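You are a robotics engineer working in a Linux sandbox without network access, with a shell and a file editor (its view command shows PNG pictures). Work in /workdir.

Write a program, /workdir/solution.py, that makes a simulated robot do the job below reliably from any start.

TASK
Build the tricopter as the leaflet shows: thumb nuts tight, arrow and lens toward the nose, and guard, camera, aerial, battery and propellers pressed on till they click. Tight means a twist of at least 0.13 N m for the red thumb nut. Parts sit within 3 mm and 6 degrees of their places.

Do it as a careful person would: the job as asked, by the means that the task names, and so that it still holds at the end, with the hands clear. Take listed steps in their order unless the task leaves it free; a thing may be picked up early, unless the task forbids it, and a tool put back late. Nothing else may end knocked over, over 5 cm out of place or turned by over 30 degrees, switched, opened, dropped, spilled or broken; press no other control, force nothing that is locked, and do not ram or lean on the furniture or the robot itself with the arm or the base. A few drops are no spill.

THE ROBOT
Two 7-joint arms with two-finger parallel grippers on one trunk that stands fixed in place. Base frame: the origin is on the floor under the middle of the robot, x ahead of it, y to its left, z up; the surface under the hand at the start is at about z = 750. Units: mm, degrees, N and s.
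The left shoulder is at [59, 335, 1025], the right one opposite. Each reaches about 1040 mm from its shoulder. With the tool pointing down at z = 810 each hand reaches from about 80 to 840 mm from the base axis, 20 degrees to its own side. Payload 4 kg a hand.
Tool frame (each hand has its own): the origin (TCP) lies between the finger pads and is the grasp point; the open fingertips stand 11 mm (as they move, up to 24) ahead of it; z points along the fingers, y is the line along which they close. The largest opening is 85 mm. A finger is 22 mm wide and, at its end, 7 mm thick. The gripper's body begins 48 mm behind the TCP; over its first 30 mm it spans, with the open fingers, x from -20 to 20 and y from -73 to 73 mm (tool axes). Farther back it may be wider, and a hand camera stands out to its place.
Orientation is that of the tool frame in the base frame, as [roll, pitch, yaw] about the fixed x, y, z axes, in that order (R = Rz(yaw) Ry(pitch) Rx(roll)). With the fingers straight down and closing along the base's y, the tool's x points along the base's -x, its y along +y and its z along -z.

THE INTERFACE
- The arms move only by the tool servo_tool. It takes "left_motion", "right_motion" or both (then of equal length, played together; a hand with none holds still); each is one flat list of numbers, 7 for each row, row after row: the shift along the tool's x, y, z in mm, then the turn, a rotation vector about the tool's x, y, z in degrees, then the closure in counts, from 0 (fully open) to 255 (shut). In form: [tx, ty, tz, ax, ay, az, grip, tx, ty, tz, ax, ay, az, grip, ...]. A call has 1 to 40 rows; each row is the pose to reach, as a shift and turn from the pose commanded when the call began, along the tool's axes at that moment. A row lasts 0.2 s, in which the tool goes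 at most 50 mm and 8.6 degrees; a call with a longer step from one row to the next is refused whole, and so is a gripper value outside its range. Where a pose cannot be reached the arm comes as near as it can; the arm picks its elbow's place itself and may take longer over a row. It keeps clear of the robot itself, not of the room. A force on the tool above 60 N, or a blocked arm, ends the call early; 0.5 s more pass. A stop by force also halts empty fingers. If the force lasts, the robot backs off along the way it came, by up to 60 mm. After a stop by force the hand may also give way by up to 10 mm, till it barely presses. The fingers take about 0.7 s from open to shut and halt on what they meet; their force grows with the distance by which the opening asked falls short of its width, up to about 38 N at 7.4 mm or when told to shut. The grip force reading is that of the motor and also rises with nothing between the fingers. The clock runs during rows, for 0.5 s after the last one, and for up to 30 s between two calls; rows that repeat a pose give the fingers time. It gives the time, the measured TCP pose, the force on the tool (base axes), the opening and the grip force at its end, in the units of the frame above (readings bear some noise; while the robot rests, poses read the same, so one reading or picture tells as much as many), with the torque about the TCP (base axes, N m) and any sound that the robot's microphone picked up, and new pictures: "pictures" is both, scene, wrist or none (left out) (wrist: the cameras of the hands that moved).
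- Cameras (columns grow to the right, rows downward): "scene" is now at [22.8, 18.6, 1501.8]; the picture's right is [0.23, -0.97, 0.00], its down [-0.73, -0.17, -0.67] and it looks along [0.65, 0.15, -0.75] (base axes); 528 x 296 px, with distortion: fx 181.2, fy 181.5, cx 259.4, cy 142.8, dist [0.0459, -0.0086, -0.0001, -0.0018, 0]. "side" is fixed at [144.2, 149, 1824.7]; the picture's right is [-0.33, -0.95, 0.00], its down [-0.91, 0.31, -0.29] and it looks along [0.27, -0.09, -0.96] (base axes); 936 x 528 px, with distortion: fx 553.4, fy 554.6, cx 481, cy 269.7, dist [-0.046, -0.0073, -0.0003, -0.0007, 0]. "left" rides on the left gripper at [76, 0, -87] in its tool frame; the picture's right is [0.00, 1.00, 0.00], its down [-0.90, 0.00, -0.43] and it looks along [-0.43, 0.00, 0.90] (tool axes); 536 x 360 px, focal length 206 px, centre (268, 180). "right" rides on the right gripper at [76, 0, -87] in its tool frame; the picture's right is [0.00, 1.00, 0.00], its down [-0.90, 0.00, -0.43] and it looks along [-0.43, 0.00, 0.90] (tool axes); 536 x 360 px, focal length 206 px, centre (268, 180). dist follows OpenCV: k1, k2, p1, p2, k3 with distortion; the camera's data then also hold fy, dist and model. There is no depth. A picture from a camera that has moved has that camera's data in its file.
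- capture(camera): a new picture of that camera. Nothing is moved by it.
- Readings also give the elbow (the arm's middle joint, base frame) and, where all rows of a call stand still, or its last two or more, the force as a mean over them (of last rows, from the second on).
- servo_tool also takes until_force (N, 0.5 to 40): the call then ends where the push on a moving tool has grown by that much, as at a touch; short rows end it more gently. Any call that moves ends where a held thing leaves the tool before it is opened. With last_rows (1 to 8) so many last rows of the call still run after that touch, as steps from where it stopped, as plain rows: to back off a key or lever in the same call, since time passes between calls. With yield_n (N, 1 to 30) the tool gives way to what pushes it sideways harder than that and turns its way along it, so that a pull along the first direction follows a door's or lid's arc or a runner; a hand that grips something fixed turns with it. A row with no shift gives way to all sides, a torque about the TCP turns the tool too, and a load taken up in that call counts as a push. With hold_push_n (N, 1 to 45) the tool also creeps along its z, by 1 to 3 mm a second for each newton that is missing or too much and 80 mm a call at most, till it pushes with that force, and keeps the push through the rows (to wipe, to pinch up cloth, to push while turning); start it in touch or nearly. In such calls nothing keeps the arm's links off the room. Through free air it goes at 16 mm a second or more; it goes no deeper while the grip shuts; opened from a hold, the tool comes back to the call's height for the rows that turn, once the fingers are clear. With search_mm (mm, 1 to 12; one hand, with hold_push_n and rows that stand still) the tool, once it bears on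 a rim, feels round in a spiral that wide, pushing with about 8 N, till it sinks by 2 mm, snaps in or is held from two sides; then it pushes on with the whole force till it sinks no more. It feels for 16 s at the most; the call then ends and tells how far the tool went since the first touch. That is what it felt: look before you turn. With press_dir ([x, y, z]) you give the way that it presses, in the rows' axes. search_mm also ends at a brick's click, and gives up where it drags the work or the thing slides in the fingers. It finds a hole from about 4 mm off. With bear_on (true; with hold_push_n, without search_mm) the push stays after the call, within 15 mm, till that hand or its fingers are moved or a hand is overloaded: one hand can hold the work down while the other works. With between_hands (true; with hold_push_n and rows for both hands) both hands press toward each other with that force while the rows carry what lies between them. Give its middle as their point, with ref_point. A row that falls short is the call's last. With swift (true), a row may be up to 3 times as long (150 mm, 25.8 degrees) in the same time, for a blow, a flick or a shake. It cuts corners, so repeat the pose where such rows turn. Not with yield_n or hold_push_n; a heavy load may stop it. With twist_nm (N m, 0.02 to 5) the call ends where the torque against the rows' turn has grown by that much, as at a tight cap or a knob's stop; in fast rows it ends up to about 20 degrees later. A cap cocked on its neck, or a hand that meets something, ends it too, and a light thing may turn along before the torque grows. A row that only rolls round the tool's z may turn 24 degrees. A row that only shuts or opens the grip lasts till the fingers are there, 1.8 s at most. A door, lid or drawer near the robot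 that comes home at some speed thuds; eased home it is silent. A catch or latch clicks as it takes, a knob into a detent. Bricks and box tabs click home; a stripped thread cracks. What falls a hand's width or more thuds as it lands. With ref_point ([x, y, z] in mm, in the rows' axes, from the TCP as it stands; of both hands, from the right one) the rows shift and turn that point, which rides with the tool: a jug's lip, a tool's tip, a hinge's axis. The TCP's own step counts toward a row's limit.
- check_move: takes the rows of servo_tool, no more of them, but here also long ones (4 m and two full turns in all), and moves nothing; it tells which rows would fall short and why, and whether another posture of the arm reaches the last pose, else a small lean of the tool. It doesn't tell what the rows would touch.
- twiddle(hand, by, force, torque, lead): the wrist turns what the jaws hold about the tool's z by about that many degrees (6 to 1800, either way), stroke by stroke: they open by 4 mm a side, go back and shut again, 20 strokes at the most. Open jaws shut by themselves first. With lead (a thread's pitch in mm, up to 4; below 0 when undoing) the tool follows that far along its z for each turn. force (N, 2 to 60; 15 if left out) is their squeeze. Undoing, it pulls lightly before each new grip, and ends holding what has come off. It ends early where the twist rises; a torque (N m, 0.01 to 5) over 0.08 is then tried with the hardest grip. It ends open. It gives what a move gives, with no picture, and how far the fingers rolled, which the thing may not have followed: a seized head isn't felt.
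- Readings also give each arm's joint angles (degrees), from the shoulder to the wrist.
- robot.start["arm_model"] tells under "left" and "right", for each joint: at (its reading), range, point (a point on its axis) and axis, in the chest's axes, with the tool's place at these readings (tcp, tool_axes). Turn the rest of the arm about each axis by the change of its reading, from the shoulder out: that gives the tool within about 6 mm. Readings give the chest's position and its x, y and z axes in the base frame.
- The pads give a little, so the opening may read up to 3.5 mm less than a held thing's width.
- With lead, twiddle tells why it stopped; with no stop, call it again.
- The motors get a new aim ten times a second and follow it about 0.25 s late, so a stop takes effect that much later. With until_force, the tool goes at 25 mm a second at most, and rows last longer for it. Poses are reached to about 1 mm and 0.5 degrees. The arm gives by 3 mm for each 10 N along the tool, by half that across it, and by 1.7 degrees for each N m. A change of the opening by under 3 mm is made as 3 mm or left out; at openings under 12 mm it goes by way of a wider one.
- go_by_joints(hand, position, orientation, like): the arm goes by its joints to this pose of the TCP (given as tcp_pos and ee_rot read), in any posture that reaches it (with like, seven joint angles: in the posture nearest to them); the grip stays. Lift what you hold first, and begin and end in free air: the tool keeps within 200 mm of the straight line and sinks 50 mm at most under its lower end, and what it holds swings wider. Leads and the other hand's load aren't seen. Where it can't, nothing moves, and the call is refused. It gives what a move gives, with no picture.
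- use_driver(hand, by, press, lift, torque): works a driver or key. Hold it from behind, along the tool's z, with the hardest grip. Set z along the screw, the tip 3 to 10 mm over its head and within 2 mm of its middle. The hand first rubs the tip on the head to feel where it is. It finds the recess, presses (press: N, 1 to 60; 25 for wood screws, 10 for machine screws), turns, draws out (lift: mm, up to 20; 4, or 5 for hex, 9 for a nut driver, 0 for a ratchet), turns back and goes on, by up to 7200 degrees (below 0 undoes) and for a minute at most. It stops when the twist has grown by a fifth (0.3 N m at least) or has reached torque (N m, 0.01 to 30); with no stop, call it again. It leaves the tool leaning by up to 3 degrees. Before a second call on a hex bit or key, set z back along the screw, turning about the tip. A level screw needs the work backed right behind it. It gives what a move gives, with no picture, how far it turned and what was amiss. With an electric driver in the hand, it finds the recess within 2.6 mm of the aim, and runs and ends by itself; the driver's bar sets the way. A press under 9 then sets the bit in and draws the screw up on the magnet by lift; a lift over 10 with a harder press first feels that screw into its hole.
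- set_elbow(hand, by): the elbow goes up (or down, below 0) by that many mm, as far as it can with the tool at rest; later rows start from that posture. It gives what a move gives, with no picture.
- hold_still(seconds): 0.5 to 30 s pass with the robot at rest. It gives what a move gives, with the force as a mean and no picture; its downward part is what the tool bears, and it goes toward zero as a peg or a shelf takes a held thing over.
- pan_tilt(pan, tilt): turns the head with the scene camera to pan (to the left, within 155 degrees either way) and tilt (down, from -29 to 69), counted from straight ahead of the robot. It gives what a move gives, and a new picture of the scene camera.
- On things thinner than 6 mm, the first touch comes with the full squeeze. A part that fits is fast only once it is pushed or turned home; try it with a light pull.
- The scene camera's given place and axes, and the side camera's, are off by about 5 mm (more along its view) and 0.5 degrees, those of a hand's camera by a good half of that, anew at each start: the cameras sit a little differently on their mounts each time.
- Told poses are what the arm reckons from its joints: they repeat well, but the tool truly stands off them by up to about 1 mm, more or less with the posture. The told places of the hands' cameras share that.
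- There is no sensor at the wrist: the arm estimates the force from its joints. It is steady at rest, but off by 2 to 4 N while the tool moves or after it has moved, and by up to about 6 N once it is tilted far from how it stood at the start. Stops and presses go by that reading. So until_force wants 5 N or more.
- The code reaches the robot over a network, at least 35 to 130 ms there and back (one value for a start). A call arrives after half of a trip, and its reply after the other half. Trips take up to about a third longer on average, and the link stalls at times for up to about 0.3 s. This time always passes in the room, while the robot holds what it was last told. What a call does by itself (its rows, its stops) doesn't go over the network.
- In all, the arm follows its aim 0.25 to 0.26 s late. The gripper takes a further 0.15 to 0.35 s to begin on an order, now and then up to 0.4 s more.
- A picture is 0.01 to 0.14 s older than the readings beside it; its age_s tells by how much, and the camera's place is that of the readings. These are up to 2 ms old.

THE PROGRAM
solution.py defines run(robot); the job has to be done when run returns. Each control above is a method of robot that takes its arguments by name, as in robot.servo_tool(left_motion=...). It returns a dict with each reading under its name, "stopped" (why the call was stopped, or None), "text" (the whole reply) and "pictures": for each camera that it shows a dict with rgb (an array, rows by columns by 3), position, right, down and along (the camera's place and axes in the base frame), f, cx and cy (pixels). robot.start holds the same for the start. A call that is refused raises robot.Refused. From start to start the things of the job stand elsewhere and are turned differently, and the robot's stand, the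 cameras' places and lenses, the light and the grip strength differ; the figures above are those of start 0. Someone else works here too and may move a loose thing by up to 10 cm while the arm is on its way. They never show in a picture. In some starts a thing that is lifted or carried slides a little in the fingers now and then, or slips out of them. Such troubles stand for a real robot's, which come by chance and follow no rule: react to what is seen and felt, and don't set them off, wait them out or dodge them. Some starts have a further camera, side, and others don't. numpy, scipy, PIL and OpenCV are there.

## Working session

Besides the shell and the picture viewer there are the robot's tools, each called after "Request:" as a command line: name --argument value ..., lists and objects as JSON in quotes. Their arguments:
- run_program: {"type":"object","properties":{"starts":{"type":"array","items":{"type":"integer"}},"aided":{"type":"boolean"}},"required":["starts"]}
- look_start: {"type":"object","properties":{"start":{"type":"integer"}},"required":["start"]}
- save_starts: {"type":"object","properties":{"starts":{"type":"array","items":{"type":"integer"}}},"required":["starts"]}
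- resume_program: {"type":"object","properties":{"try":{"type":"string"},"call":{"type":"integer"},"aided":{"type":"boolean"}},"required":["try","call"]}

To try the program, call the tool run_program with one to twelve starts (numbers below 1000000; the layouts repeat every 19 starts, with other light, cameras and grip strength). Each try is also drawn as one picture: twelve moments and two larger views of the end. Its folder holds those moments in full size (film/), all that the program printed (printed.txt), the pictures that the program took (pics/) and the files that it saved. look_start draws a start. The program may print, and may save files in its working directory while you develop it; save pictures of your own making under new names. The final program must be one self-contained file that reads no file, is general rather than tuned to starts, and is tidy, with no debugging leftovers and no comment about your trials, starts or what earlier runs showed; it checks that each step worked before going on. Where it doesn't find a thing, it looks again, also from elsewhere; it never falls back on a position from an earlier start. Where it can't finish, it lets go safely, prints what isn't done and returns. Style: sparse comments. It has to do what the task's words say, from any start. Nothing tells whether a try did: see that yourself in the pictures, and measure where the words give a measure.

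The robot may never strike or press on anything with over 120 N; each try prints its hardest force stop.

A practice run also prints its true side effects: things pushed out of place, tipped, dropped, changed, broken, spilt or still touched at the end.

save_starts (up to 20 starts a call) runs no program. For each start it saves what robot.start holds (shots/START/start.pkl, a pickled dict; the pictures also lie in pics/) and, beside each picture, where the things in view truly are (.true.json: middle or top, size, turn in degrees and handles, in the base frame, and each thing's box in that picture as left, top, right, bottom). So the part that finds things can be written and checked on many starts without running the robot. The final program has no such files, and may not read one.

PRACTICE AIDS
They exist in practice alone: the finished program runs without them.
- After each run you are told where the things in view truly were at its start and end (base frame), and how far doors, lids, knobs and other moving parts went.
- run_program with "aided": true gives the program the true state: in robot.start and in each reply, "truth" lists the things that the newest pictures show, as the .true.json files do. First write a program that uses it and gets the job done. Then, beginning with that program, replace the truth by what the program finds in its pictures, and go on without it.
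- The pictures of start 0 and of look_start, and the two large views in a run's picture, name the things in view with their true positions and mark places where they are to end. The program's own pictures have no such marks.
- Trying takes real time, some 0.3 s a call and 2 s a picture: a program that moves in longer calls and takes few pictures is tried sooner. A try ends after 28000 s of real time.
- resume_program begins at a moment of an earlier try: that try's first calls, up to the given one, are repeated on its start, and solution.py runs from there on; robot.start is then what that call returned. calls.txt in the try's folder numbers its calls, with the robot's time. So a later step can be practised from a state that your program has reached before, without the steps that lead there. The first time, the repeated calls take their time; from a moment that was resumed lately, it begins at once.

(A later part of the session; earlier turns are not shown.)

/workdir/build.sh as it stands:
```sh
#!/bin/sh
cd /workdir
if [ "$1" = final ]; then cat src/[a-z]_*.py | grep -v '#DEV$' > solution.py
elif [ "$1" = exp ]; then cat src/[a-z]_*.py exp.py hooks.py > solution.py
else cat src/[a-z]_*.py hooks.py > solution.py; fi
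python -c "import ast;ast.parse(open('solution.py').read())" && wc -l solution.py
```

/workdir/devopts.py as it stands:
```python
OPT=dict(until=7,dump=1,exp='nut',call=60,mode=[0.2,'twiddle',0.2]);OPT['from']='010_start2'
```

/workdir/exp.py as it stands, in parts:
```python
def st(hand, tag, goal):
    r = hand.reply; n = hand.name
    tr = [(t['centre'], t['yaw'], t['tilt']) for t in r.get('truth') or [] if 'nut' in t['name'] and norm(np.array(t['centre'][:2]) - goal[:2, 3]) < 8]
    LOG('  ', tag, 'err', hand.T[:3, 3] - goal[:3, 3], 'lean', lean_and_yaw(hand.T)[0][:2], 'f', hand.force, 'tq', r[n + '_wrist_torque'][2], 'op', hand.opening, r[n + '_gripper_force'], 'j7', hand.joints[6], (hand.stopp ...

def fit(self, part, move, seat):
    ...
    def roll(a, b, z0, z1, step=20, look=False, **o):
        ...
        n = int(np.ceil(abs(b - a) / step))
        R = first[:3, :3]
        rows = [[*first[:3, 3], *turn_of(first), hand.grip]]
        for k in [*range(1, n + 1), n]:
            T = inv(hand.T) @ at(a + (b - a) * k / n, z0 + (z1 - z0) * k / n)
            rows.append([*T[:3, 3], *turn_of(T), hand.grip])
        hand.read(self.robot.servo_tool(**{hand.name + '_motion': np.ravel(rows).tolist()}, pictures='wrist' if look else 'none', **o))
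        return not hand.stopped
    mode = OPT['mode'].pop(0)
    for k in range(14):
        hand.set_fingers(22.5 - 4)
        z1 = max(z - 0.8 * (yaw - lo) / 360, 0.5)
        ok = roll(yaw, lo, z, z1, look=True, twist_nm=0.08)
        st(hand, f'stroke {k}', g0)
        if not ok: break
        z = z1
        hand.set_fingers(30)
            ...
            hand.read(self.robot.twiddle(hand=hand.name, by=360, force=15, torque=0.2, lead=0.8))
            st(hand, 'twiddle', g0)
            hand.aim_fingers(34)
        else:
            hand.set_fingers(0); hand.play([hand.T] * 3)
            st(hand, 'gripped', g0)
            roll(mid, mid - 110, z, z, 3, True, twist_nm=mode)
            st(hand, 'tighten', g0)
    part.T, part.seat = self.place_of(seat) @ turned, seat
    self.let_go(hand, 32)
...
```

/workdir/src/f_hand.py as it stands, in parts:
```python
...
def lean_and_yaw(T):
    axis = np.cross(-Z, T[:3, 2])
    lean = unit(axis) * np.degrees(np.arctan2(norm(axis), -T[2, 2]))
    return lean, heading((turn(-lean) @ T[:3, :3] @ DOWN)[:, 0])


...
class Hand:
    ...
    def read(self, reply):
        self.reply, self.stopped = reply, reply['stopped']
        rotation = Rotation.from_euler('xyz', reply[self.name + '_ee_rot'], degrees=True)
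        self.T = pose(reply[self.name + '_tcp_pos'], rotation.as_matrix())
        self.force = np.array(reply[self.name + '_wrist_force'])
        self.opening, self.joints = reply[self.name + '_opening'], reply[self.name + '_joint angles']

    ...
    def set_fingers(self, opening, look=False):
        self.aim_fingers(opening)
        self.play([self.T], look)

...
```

```bash
cd /workdir && cat runs/013_start2/log.txt | cut -c1-270 | grep -v -e ' hold' -e ' frame' -e CHECK
```

```text
[60 222s] resumed /workdir/runs/010_start2/state_221.8_0_0.pkl 221.8
[60 222s] fetch thumb nut left cost 1.9 tip [ 0.  0. 10.] at [681.11 258.63 749.82]
[61 227s] relocate thumb nut [0.93] moved [-0.08  0.67 -0.12] 0.3 z 749.71
[63 230s]  down: err [-0.23  0.4  -0.44] f [ 0.1 -0.7  1.3]
[64 232s]  shut: op 22.8 of 22.5 err [-0.23  0.4   0.96] f [ 0.  -0.8  1.3] 39.8
[67 241s]    touch err [-0.39 -0.08  4.44] lean [ 0.3 -0. ] f [-0.3 -2.1  0.9] tq 0.34 op 22.8 39.3 j7 41.3 stopped in row 7 (left hand): the force on the tool changed by as much as was asked; the c  [([552.0, 43.0, 778.0], 163.0, 0)]
[69 244s]    stroke 0 err [-0.19 -0.08  4.44] lean [-0.02 -0.22] f [-3.3 -2.3  0.2] tq 0.16 op 22.8 20.4 j7 91.8   [([551.0, 43.0, 778.0], 94.0, 0)]
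[71 249s]      back err [-0.59 -0.08  3.84] lean [ 0.18 -0.13] f [ 0.4 -1.1  0.7] tq 0.18 op 30.4 0.1 j7 -75.3   [([551.0, 43.0, 778.0], 94.0, 0)]
[73 252s]    stroke 1 err [-0.69  0.52  3.84] lean [0.23 0.16] f [-1.3 -1.7 -0.3] tq 0.17 op 22.4 18.5 j7 -74.0 stopped in row 3 (left hand): the torque grew by the amount asked; the commanded pose is n  [([551.0, 43.0, 778.0], 92.0, 0)]
[75 256s]    ready err [0.21 0.02 4.74] lean [-0.2  -0.22] f [-0.8 -1.9  0.7] tq 0.09 op 30.0 0.2 j7 -8.1   [([551.0, 43.0, 778.0], 92.0, 0)]
[77 258s]    gripped err [ 0.01 -0.08  4.54] lean [-0.28 -0.15] f [-0.8 -2.3  0.7] tq 0.08 op 22.8 40.1 j7 -8.1   [([551.0, 43.0, 778.0], 92.0, 0)]
[78 260s]    tighten err [ 0.11 -0.18  4.54] lean [ 0. -0.] f [ 0.8 -2.8 -0.1] tq 0.12 op 22.8 39.4 j7 -3.6 stopped in row 4 (left hand): the torque grew by the amount asked; the commanded pose is n  [([551.0, 44.0, 778.0], 87.0, 0)]
[80 262s]    ready err [0.41 0.62 3.74] lean [-0.  0.] f [-0.8 -1.7  1.5] tq 0.17 op 29.6 0.1 j7 21.7   [([551.0, 43.0, 778.0], 87.0, 0)]
[82 265s]    gripped err [-0.39  0.12  4.74] lean [-0.  0.] f [-1.1 -1.2  3.5] tq 0.05 op 22.8 39.9 j7 21.6   [([552.0, 43.0, 778.0], 87.0, 0)]
[83 268s]    tighten err [-0.39  0.12  4.74] lean [0. 0.] f [-0.3 -0.8  1.2] tq 0.19 op 22.8 39.7 j7 44.3 stopped in row 11 (left hand): the torque grew by the amount asked; the commanded pose is   [([552.0, 43.0, 778.0], 63.0, 0)]
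[85 271s]    ready err [0.21 0.22 4.24] lean [0.11 0.19] f [ 0.5 -0.5 -0.4] tq 0.09 op 29.6 0.0 j7 33.3   [([552.0, 43.0, 778.0], 63.0, 0)]
[87 273s]    gripped err [-0.29  0.12  4.44] lean [0.12 0.19] f [-1.2 -1.3  0.4] tq 0.14 op 22.8 39.5 j7 33.4   [([552.0, 43.0, 778.0], 63.0, 0)]
[88 282s]    tighten err [-0.29  0.02  4.34] lean [-0.18  0.08] f [-2.8 -2.6  1.5] tq 0.21 op 22.8 39.8 j7 134.9   [([551.0, 43.0, 778.0], -47.0, 0)]
[90 285s] fetch thumb nut left cost 1.6 tip [ 0.  0. 10.] at [693.75 355.82 749.92]
[92 294s] relocate thumb nut [0.91] moved [-0.01  0.27 -0.14] 2.1 z 749.78
[94 297s]  down: err [ 0.56 -0.19  0.29] f [-0.7 -1.1  1.9]
[95 299s]  shut: op 22.8 of 22.5 err [ 0.56 -0.19  0.29] f [-0.7 -1.2  1.8] 39.2
[99 310s]    touch err [-0.31 -0.25  4.31] lean [0.3 0. ] f [-1.1  0.   0.9] tq 0.24 op 22.8 40.1 j7 31.8 stopped in row 8 (left hand): the force on the tool changed by as much as was asked; the c  [([551.0, 117.0, 778.0], 50.0, 0)]
[101 313s]    stroke 0 err [-0.21  0.95  4.21] lean [-0.22  0.06] f [ 0.4 -1.8  0. ] tq 0.23 op 22.8 20.9 j7 69.1 stopped in row 5 (left hand): the torque grew by the amount asked; the commanded pose is n  [([552.0, 117.0, 778.0], 9.0, 0)]
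[103 316s]    ready err [0.19 0.55 4.71] lean [0.2  0.02] f [-0.2 -1.  -0.4] tq 0.0 op 30.0 0.1 j7 41.6   [([552.0, 117.0, 778.0], 9.0, 0)]
[104 348s]    twiddle err [-0.01  1.75  4.21] lean [0.29 0.13] f [ 0.7 -0.8  0.2] tq 0.08 op 34.4 0.0 j7 44.7  fingers rolled: 360.0 | strokes: 4 [([552.0, 117.0, 777.0], 9.0, 0)]
[106 351s]    ready err [0.29 0.85 4.11] lean [-0.09 -0.04] f [-1.2 -1.7  0.5] tq 0.19 op 29.6 0.1 j7 37.3   [([552.0, 117.0, 777.0], 9.0, 0)]
[107 384s]    twiddle err [-0.41  1.15  3.51] lean [-0.48  0.13] f [-0.5 -0.9 -0.9] tq 0.03 op 34.4 0.1 j7 36.2  fingers rolled: 360.0 | strokes: 4 [([551.0, 117.0, 776.0], 9.0, 0)]
[109 386s]    ready err [0.79 0.55 4.71] lean [ 0.01 -0.22] f [-0.6 -1.   0.8] tq 0.13 op 30.4 0.0 j7 29.6   [([551.0, 117.0, 776.0], 9.0, 0)]
[110 408s]    twiddle err [1.39 0.25 8.31] lean [ 0.37 -0.18] f [-1.5 -0.9 -0.3] tq 0.01 op 0.0 31.7 j7 12.9 the grip shut on nothing fingers rolled: 160.0 | strokes: 2 [([551.0, 117.0, 776.0], -151.0, 0)]
[112 411s] fetch thumb nut left cost 3.2 tip [ 0.  0. 10.] at [417.63 318.14 749.91]
[113 415s] relocate thumb nut [0.89] moved [ 0.07  0.08 -0.11] 1.0 z 749.8
[115 419s]  down: err [ 0.33 -0.01 -0.14] f [-1.  -1.6  0.6]
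[116 420s]  shut: op 22.4 of 22.5 err [ 0.23 -0.11 -0.04] f [-1.1 -2.1  0.9] 39.6
[120 431s]    touch err [-0.55  0.16  4.18] lean [0.32 0.16] f [-0.2 -1.4  1.1] tq 0.1 op 22.4 39.5 j7 -0.8 stopped in row 9 (left hand): the force on the tool changed by as much as was asked; the c  [([514.0, 80.0, 778.0], -133.0, 0)]
[122 433s]    stroke 0 err [-0.75  0.56  4.18] lean [-0.07 -0.31] f [ 0.4 -2.3  0.2] tq 0.1 op 22.4 20.7 j7 -0.2 stopped in row 2 (left hand): the torque grew by the amount asked; the commanded pose is n  [([514.0, 80.0, 778.0], -133.0, 0)]
[124 436s]    ready err [-0.05  0.16  4.68] lean [ 0.17 -0.14] f [-0.6 -1.1 -0.9] tq 0.04 op 29.6 0.1 j7 15.2   [([514.0, 80.0, 778.0], -133.0, 0)]
[126 438s]    gripped err [-0.35  0.16  4.48] lean [ 0.22 -0.01] f [-2.4 -1.7 -1.2] tq 0.03 op 22.8 39.9 j7 15.2   [([514.0, 80.0, 778.0], -133.0, 0)]
[127 447s]    tighten err [-1.45  0.36  4.38] lean [-0.1  -0.01] f [-0.5 -2.3  0.1] tq -0.06 op 22.8 40.1 j7 108.5 stopped in row 39 (left hand): the torque grew by the amount asked; the commanded pose is   [([514.0, 80.0, 778.0], 117.0, 0)]
[129 450s]    ready err [-0.65  0.46  4.08] lean [-0.12  0.19] f [-0.4 -2.1  0.7] tq 0.05 op 30.4 0.0 j7 63.8   [([514.0, 80.0, 778.0], 117.0, 0)]
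[131 452s]    gripped err [-0.65  0.36  4.18] lean [-0.12  0.19] f [-0.9 -2.   1.1] tq 0.05 op 22.8 39.6 j7 63.8   [([514.0, 80.0, 778.0], 117.0, 0)]
[132 461s]    tighten err [-0.85  0.46  3.98] lean [-0.02 -0.1 ] f [-0.1 -4.5  0.4] tq 0.15 op 22.8 39.5 j7 150.8   [([514.0, 80.0, 778.0], 8.0, 0)]
[134 466s]    ready err [-0.35  0.56  4.58] lean [0.36 0.03] f [-0.8 -1.4 -0.5] tq 0.09 op 30.4 0.0 j7 51.4   [([514.0, 80.0, 778.0], 8.0, 0)]
[136 468s]    gripped err [-0.75  0.26  4.48] lean [0.36 0.03] f [-2.2 -2.6 -0.4] tq 0.11 op 22.8 39.7 j7 51.4   [([514.0, 80.0, 778.0], 8.0, 0)]
[137 470s]    tighten err [-0.65  0.46  4.48] lean [-0.14  0.02] f [-1.8 -2.9 -0.2] tq 0.06 op 22.8 39.7 j7 52.7 stopped in row 3 (left hand): the torque grew by the amount asked; the commanded pose is n  [([514.0, 80.0, 778.0], 6.0, 0)]
```

```bash
cd /workdir && python - <<'E'
s=open('exp.py').read()
a=s.index("    mode = OPT['mode'].pop(0)"); b=s.index("    part.T, part.seat")
s=s[:a]+'''    lo = yaw0 + (hand.joints[6] - 135) / 0.85
    hi = lo + 200
    for k in range(17):
        hand.set_fingers(22.5 - 4 if k < 14 else 0)
        st(hand, f'  grip', g0)
        z1 = max(z - 0.8 * (yaw - lo) / 360, 1.0)
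        ok = roll(yaw, lo, z, z1, step=20 if k < 15 else 6, look=True, **(dict(twist_nm=0.5) if k in (13, 15) else {}))
        st(hand, f'stroke {k}', g0)
        z = z1
        hand.set_fingers(30)
        st(hand, f'  open', g0)
        roll(lean_and_yaw(hand.T)[1] + 360 * round((lo + 100 - lean_and_yaw(hand.T)[1]) / 360), hi, z, z); yaw = hi
'''+s[b:]
open('exp.py','w').write(s)
E
echo "OPT=dict(until=5,dump=1,exp='nut',call=60);OPT['from']='010_start2'" > devopts.py; ./build.sh exp
```

```text
1734 solution.py
```

Request:
resume_program --try "010_start2" --call 60 --aided true

```text
start 2: the program ran to its end; ended at 421 s after 77 calls; force stops 0; side effects: none; picture: runs/014_start2/film.png
truly, at the start (base frame, mm): motor arm middle [547.0, 185.0, 768.0], turned 173.0 degrees; motor arm middle [487.0, 314.0, 768.0], turned -73.0 degrees; motor arm middle [413.0, 197.0, 768.0], turned -18.0 degrees; clamp plate middle [607.0, 363.0, 756.0], turned 180.0 degrees; damper sleeve middle [457.0, 8.0, 756.0], turned 167.0 degrees; damper sleeve middle [711.0, -124.0, 756.0], turned 140.0 degrees; damper sleeve middle [602.0, 268.0, 756.0], turned -66.0 degrees; damper sleeve middle [719.0, -196.0, 756.0], turned 25.0 degrees; flight board middle [651.0, -85.0, 764.0], turned -110.0 degrees; red thumb nut middle [418.0, 318.0, 757.0], turned -101.0 degrees; red thumb nut middle [681.0, 259.0, 757.0], turned -113.0 degrees; red thumb nut middle [694.0, 356.0, 757.0], turned 141.0 degrees; board guard middle [649.0, -208.0, 760.0], turned 176.0 degrees; small camera middle [808.0, -249.0, 760.0], turned 123.0 degrees; flight battery middle [564.0, -129.0, 759.0], turned -79.0 degrees; stub aerial middle [636.0, -11.0, 756.0], turned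 82.0 degrees
truly, at the end (base frame, mm): motor arm middle [486.0, 80.0, 768.0], turned -179.0 degrees; motor arm middle [552.0, 145.0, 768.0], turned 89.0 degrees; motor arm middle [552.0, 15.0, 768.0], turned -89.0 degrees; clamp plate middle [544.0, 81.0, 768.0], turned -90.0 degrees; damper sleeve middle [457.0, 8.0, 756.0], turned 167.0 degrees; damper sleeve middle [711.0, -124.0, 756.0], turned 140.0 degrees; damper sleeve middle [602.0, 268.0, 756.0], turned -66.0 degrees; damper sleeve middle [719.0, -196.0, 756.0], turned 25.0 degrees; flight board middle [651.0, -85.0, 764.0], turned -110.0 degrees; red thumb nut middle [418.0, 318.0, 757.0], turned -101.0 degrees; red thumb nut middle [551.0, 43.0, 773.0], turned 109.0 degrees; red thumb nut middle [694.0, 356.0, 757.0], turned 141.0 degrees; board guard middle [649.0, -208.0, 760.0], turned 176.0 degrees; small camera middle [808.0, -249.0, 760.0], turned 123.0 degrees; flight battery middle [564.0, -129.0, 759.0], turned -79.0 degrees; stub aerial middle [636.0, -11.0, 756.0], turned 82.0 degrees
```

```bash
cd /workdir && cat runs/014_start2/log.txt | cut -c1-250 | grep -v -e ' hold' -e ' frame' -e CHECK | sed 's/lean.*\] f/f/'
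```

```text
[60 222s] resumed /workdir/runs/010_start2/state_221.8_0_0.pkl 221.8
[60 222s] fetch thumb nut left cost 1.9 tip [ 0.  0. 10.] at [681.11 258.63 749.82]
[61 227s] relocate thumb nut [0.94] moved [-0.04  0.55 -0.12] 0.2 z 749.7
[63 231s]  down: err [-0.68  0.42  0.27] f [-0.7 -1.   0.3]
[64 232s]  shut: op 22.8 of 22.5 err [-0.68  0.32  0.57] f [-0.8 -1.4  1. ] 39.8
[67 241s]    touch err [-0.5   0.25  4.83] f [ 0.1 -1.8  1.7] tq 0.18 op 22.8 39.3 j7 41.6 stopped in row 8 (left hand): the force on the tool changed by as much as was asked; the c  [([551.0, 43.0, 778.0], 163.0, 0)]
[68 243s]      grip err [-0.5   0.25  4.83] f [ 0.3 -1.9  0.8] tq 0.18 op 22.8 21.5 j7 41.6   [([551.0, 43.0, 778.0], 163.0, 0)]
[69 245s]    stroke 0 err [-0.   -0.55  4.43] f [-0.2 -0.8  0.1] tq 0.2 op 22.8 20.8 j7 133.2   [([551.0, 43.0, 778.0], 53.0, 0)]
[70 246s]      open err [ 0.3  -0.35  4.53] f [ 0.3 -0.3  0.2] tq 0.22 op 30.4 0.1 j7 133.2   [([551.0, 43.0, 778.0], 53.0, 0)]
[72 251s]      grip err [ 0.1  -0.55  4.13] f [-0.5 -0.6  1. ] tq 0.03 op 22.8 19.3 j7 0.8   [([551.0, 43.0, 778.0], 53.0, 0)]
[73 255s]    stroke 1 err [-0.9  -0.85  4.23] f [-3.8 -2.4  0.1] tq 0.13 op 22.4 18.8 j7 135.5   [([552.0, 43.0, 778.0], -145.0, 0)]
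[74 256s]      open err [0.3  0.25 4.23] f [-1.5 -1.8  0.6] tq 0.15 op 30.0 0.1 j7 135.8   [([551.0, 43.0, 777.0], -145.0, 0)]
[76 261s]      grip err [-1.1  -0.65  4.23] f [-0.3 -2.2 -0.8] tq 0.13 op 22.4 19.7 j7 3.4   [([551.0, 43.0, 777.0], -145.0, 0)]
[77 264s]    stroke 2 err [-0.6  -0.45  3.93] f [-5.4 -2.4  0.1] tq 0.01 op 22.4 19.3 j7 136.6   [([552.0, 43.0, 777.0], 14.0, 0)]
[78 267s]      open err [-0.5  -0.55  4.23] f [-0.3 -1.9  0.3] tq 0.08 op 30.0 0.0 j7 137.0   [([551.0, 43.0, 777.0], 14.0, 0)]
[80 272s]      grip err [ 0.8  -0.05  3.63] f [ 0.5 -2.2 -0.2] tq 0.23 op 22.4 19.1 j7 1.8   [([551.0, 44.0, 777.0], 13.0, 0)]
[81 275s]    stroke 3 err [-1.4   0.05  3.23] f [-3.8 -1.9  0. ] tq 0.12 op 22.8 18.5 j7 136.2   [([552.0, 43.0, 777.0], 173.0, 0)]
[82 276s]      open err [-0.1   0.15  3.33] f [-0.2 -1.5  0.4] tq 0.1 op 30.0 0.0 j7 136.0   [([552.0, 43.0, 777.0], 173.0, 0)]
[84 281s]      grip err [ 0.1  -0.25  2.53] f [-0.5 -1.3 -0.2] tq 0.24 op 22.8 18.9 j7 2.2   [([551.0, 43.0, 777.0], 173.0, 0)]
[85 285s]    stroke 4 err [-0.7  -0.65  2.83] f [-3.1 -1.4 -1. ] tq 0.11 op 22.8 18.8 j7 136.1   [([552.0, 43.0, 777.0], -28.0, 0)]
[86 286s]      open err [0.2  0.15 3.23] f [-1.  -0.9 -0.4] tq 0.08 op 30.0 0.1 j7 136.3   [([551.0, 43.0, 776.0], -28.0, 0)]
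[88 291s]      grip err [-0.7  -0.85  2.73] f [-1.  -0.6  0.1] tq 0.11 op 22.8 18.8 j7 3.2   [([551.0, 43.0, 776.0], -28.0, 0)]
[89 295s]    stroke 5 err [-0.2  -0.75  2.83] f [-3.7 -2.2  0.5] tq 0.01 op 22.8 19.4 j7 136.5   [([552.0, 43.0, 776.0], 131.0, 0)]
[90 296s]      open err [-0.1   0.15  2.93] f [-0.7 -1.2  0. ] tq -0.04 op 29.6 0.1 j7 136.6   [([551.0, 43.0, 776.0], 130.0, 0)]
[92 301s]      grip err [-0.   -0.85  2.03] f [ 0.1 -0.4  1. ] tq 0.04 op 22.8 19.2 j7 3.8   [([551.0, 43.0, 776.0], 131.0, 0)]
[93 304s]    stroke 6 err [-0.7  -0.05  2.03] f [-5.1 -1.6  0.2] tq 0.0 op 22.8 18.6 j7 137.2   [([552.0, 43.0, 776.0], -71.0, 0)]
[94 306s]      open err [-0.8   0.05  1.73] f [-0.6 -1.4 -0.4] tq -0.01 op 30.0 0.0 j7 137.8   [([551.0, 43.0, 775.0], -71.0, 0)]
[96 311s]      grip err [ 0.4  -0.25  1.93] f [ 0.5 -0.9  0.7] tq 0.09 op 22.8 18.9 j7 3.4   [([551.0, 43.0, 775.0], -71.0, 0)]
[97 315s]    stroke 7 err [-1.1  -0.15  1.93] f [-4.7 -1.6  0.4] tq 0.05 op 22.8 19.1 j7 137.4   [([552.0, 43.0, 775.0], 87.0, 0)]
[98 316s]      open err [ 0.1  -0.45  2.03] f [-0.1 -1.4  0.1] tq 0.14 op 29.6 0.0 j7 137.2   [([551.0, 43.0, 775.0], 87.0, 0)]
[100 321s]      grip err [-0.1  -0.35  0.73] f [-0.6 -1.6 -0.3] tq 0.01 op 22.8 19.1 j7 0.4   [([551.0, 44.0, 775.0], 87.0, 0)]
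[101 324s]    stroke 8 err [-0.5  -0.45  0.93] f [-3.6 -1.1  0.9] tq 0.07 op 22.8 19.1 j7 135.7   [([552.0, 43.0, 775.0], -114.0, 0)]
[102 326s]      open err [ 0.2  -0.05  1.43] f [0.2 0.  1. ] tq 0.13 op 30.0 0.2 j7 135.5   [([551.0, 43.0, 774.0], -114.0, 0)]
[104 331s]      grip err [-0.6  -0.45  0.93] f [-1.7 -0.4  1.3] tq 0.15 op 22.8 18.5 j7 2.2   [([552.0, 43.0, 774.0], -114.0, 0)]
[105 334s]    stroke 9 err [-0.3  -0.55  0.83] f [-3.7 -0.7  0.6] tq 0.16 op 22.8 18.2 j7 134.9   [([552.0, 43.0, 774.0], 47.0, 0)]
[106 336s]      open err [0.9  0.45 1.03] f [-0.7 -0.5  0.3] tq 0.15 op 29.6 0.1 j7 134.7   [([551.0, 43.0, 774.0], 47.0, 0)]
[108 341s]      grip err [-0.4  -0.35  0.53] f [-0.5 -1.8  0.2] tq 0.16 op 22.8 19.7 j7 0.4   [([551.0, 43.0, 774.0], 47.0, 0)]
[109 344s]    stroke 10 err [-0.1  -0.35  1.03] f [-0.5 -2.   0.7] tq 0.09 op 22.8 19.3 j7 135.5   [([551.0, 43.0, 774.0], -153.0, 1)]
[110 346s]      open err [-0.   -0.45  1.03] f [-0.2 -1.8  0.8] tq 0.11 op 30.0 0.1 j7 135.5   [([551.0, 43.0, 773.0], -153.0, 0)]
[112 350s]      grip err [-0.1  -0.55  1.53] f [-1.2 -0.8  0.3] tq 0.35 op 22.8 19.0 j7 4.4   [([552.0, 43.0, 773.0], -153.0, 0)]
[113 354s]    stroke 11 err [-0.4  -0.45  1.53] f [-3.3 -0.9  2.4] tq 0.18 op 22.8 19.6 j7 137.5   [([551.0, 43.0, 773.0], 135.0, 0)]
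[114 355s]      open err [-0.2  -0.45  0.93] f [-0.4 -1.7  0.5] tq 0.04 op 29.6 0.1 j7 137.6   [([551.0, 43.0, 773.0], 135.0, 0)]
[116 360s]      grip err [ 0.3  -0.25  1.03] f [ 0.  -1.1  0.1] tq 0.15 op 22.8 18.4 j7 1.6   [([551.0, 43.0, 773.0], 135.0, 0)]
[117 364s]    stroke 12 err [-0.8  -0.45  1.53] f [-2.9 -0.9  3.1] tq 0.16 op 22.8 17.3 j7 134.9   [([551.0, 43.0, 773.0], 134.0, 0)]
[118 365s]      open err [-0.8   0.25  1.33] f [-0.5 -1.3 -0.4] tq 0.15 op 29.6 0.1 j7 135.0   [([551.0, 43.0, 773.0], 134.0, 0)]
[120 370s]      grip err [-0.   -0.55  0.33] f [ 0.1 -1.1  0.4] tq 0.22 op 22.8 18.6 j7 4.3   [([551.0, 43.0, 773.0], 134.0, 0)]
[121 373s]    stroke 13 err [ 0.6  -0.35  4.53] f [-2.  -1.3  4.6] tq 0.05 op 17.2 0.1 j7 137.0   [([551.0, 43.0, 773.0], 133.0, 0)]
[122 375s]      open err [ 0.9  -0.15  4.73] f [-0.6 -1.   0.2] tq 0.03 op 30.0 0.0 j7 137.2   [([551.0, 43.0, 773.0], 133.0, 0)]
[124 380s]      grip err [-0.8  -0.05 -2.37] f [-1.6 -1.1 -0.4] tq 0.08 op 22.8 39.8 j7 0.3   [([550.0, 43.0, 773.0], 134.0, 0)]
[125 383s]    stroke 14 err [ 0.5  -0.75  1.53] f [-1.2 -2.1 -0.2] tq 0.17 op 22.8 39.3 j7 135.5   [([551.0, 43.0, 775.0], 113.0, 1)]
[126 385s]      open err [0.1  0.15 0.83] f [-1.1 -0.6  0.4] tq 0.12 op 29.6 0.1 j7 135.4   [([551.0, 43.0, 773.0], 114.0, 0)]
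[128 390s]      grip err [-0.4  -1.05  1.13] f [-0.7 -0.5  0.5] tq 0.07 op 22.8 40.4 j7 2.1   [([551.0, 43.0, 773.0], 114.0, 0)]
[129 398s]    stroke 15 err [-0.   -0.85  0.73] f [-1.  -2.5 -0.1] tq 0.44 op 22.8 39.4 j7 166.8   [([551.0, 43.0, 773.0], 111.0, 0)]
[130 399s]      open err [-0.1   0.35  1.03] f [-1.2 -1.2  0.6] tq 0.16 op 29.6 0.0 j7 166.9   [([551.0, 43.0, 773.0], 111.0, 0)]
[132 404s]      grip err [ 0.1  -0.65  1.63] f [-1.6 -1.2  0.4] tq 0.05 op 22.8 39.4 j7 7.2   [([551.0, 43.0, 773.0], 111.0, 0)]
[133 412s]    stroke 16 err [-0.5  -0.35  0.23] f [-0.6 -3.8 -0.5] tq 0.33 op 22.8 40.0 j7 172.3   [([551.0, 43.0, 773.0], 109.0, 0)]
[134 413s]      open err [-0.3  -0.05  0.23] f [-0.7 -1.1 -0.7] tq 0.07 op 29.6 0.1 j7 172.4   [([551.0, 43.0, 773.0], 109.0, 0)]
```

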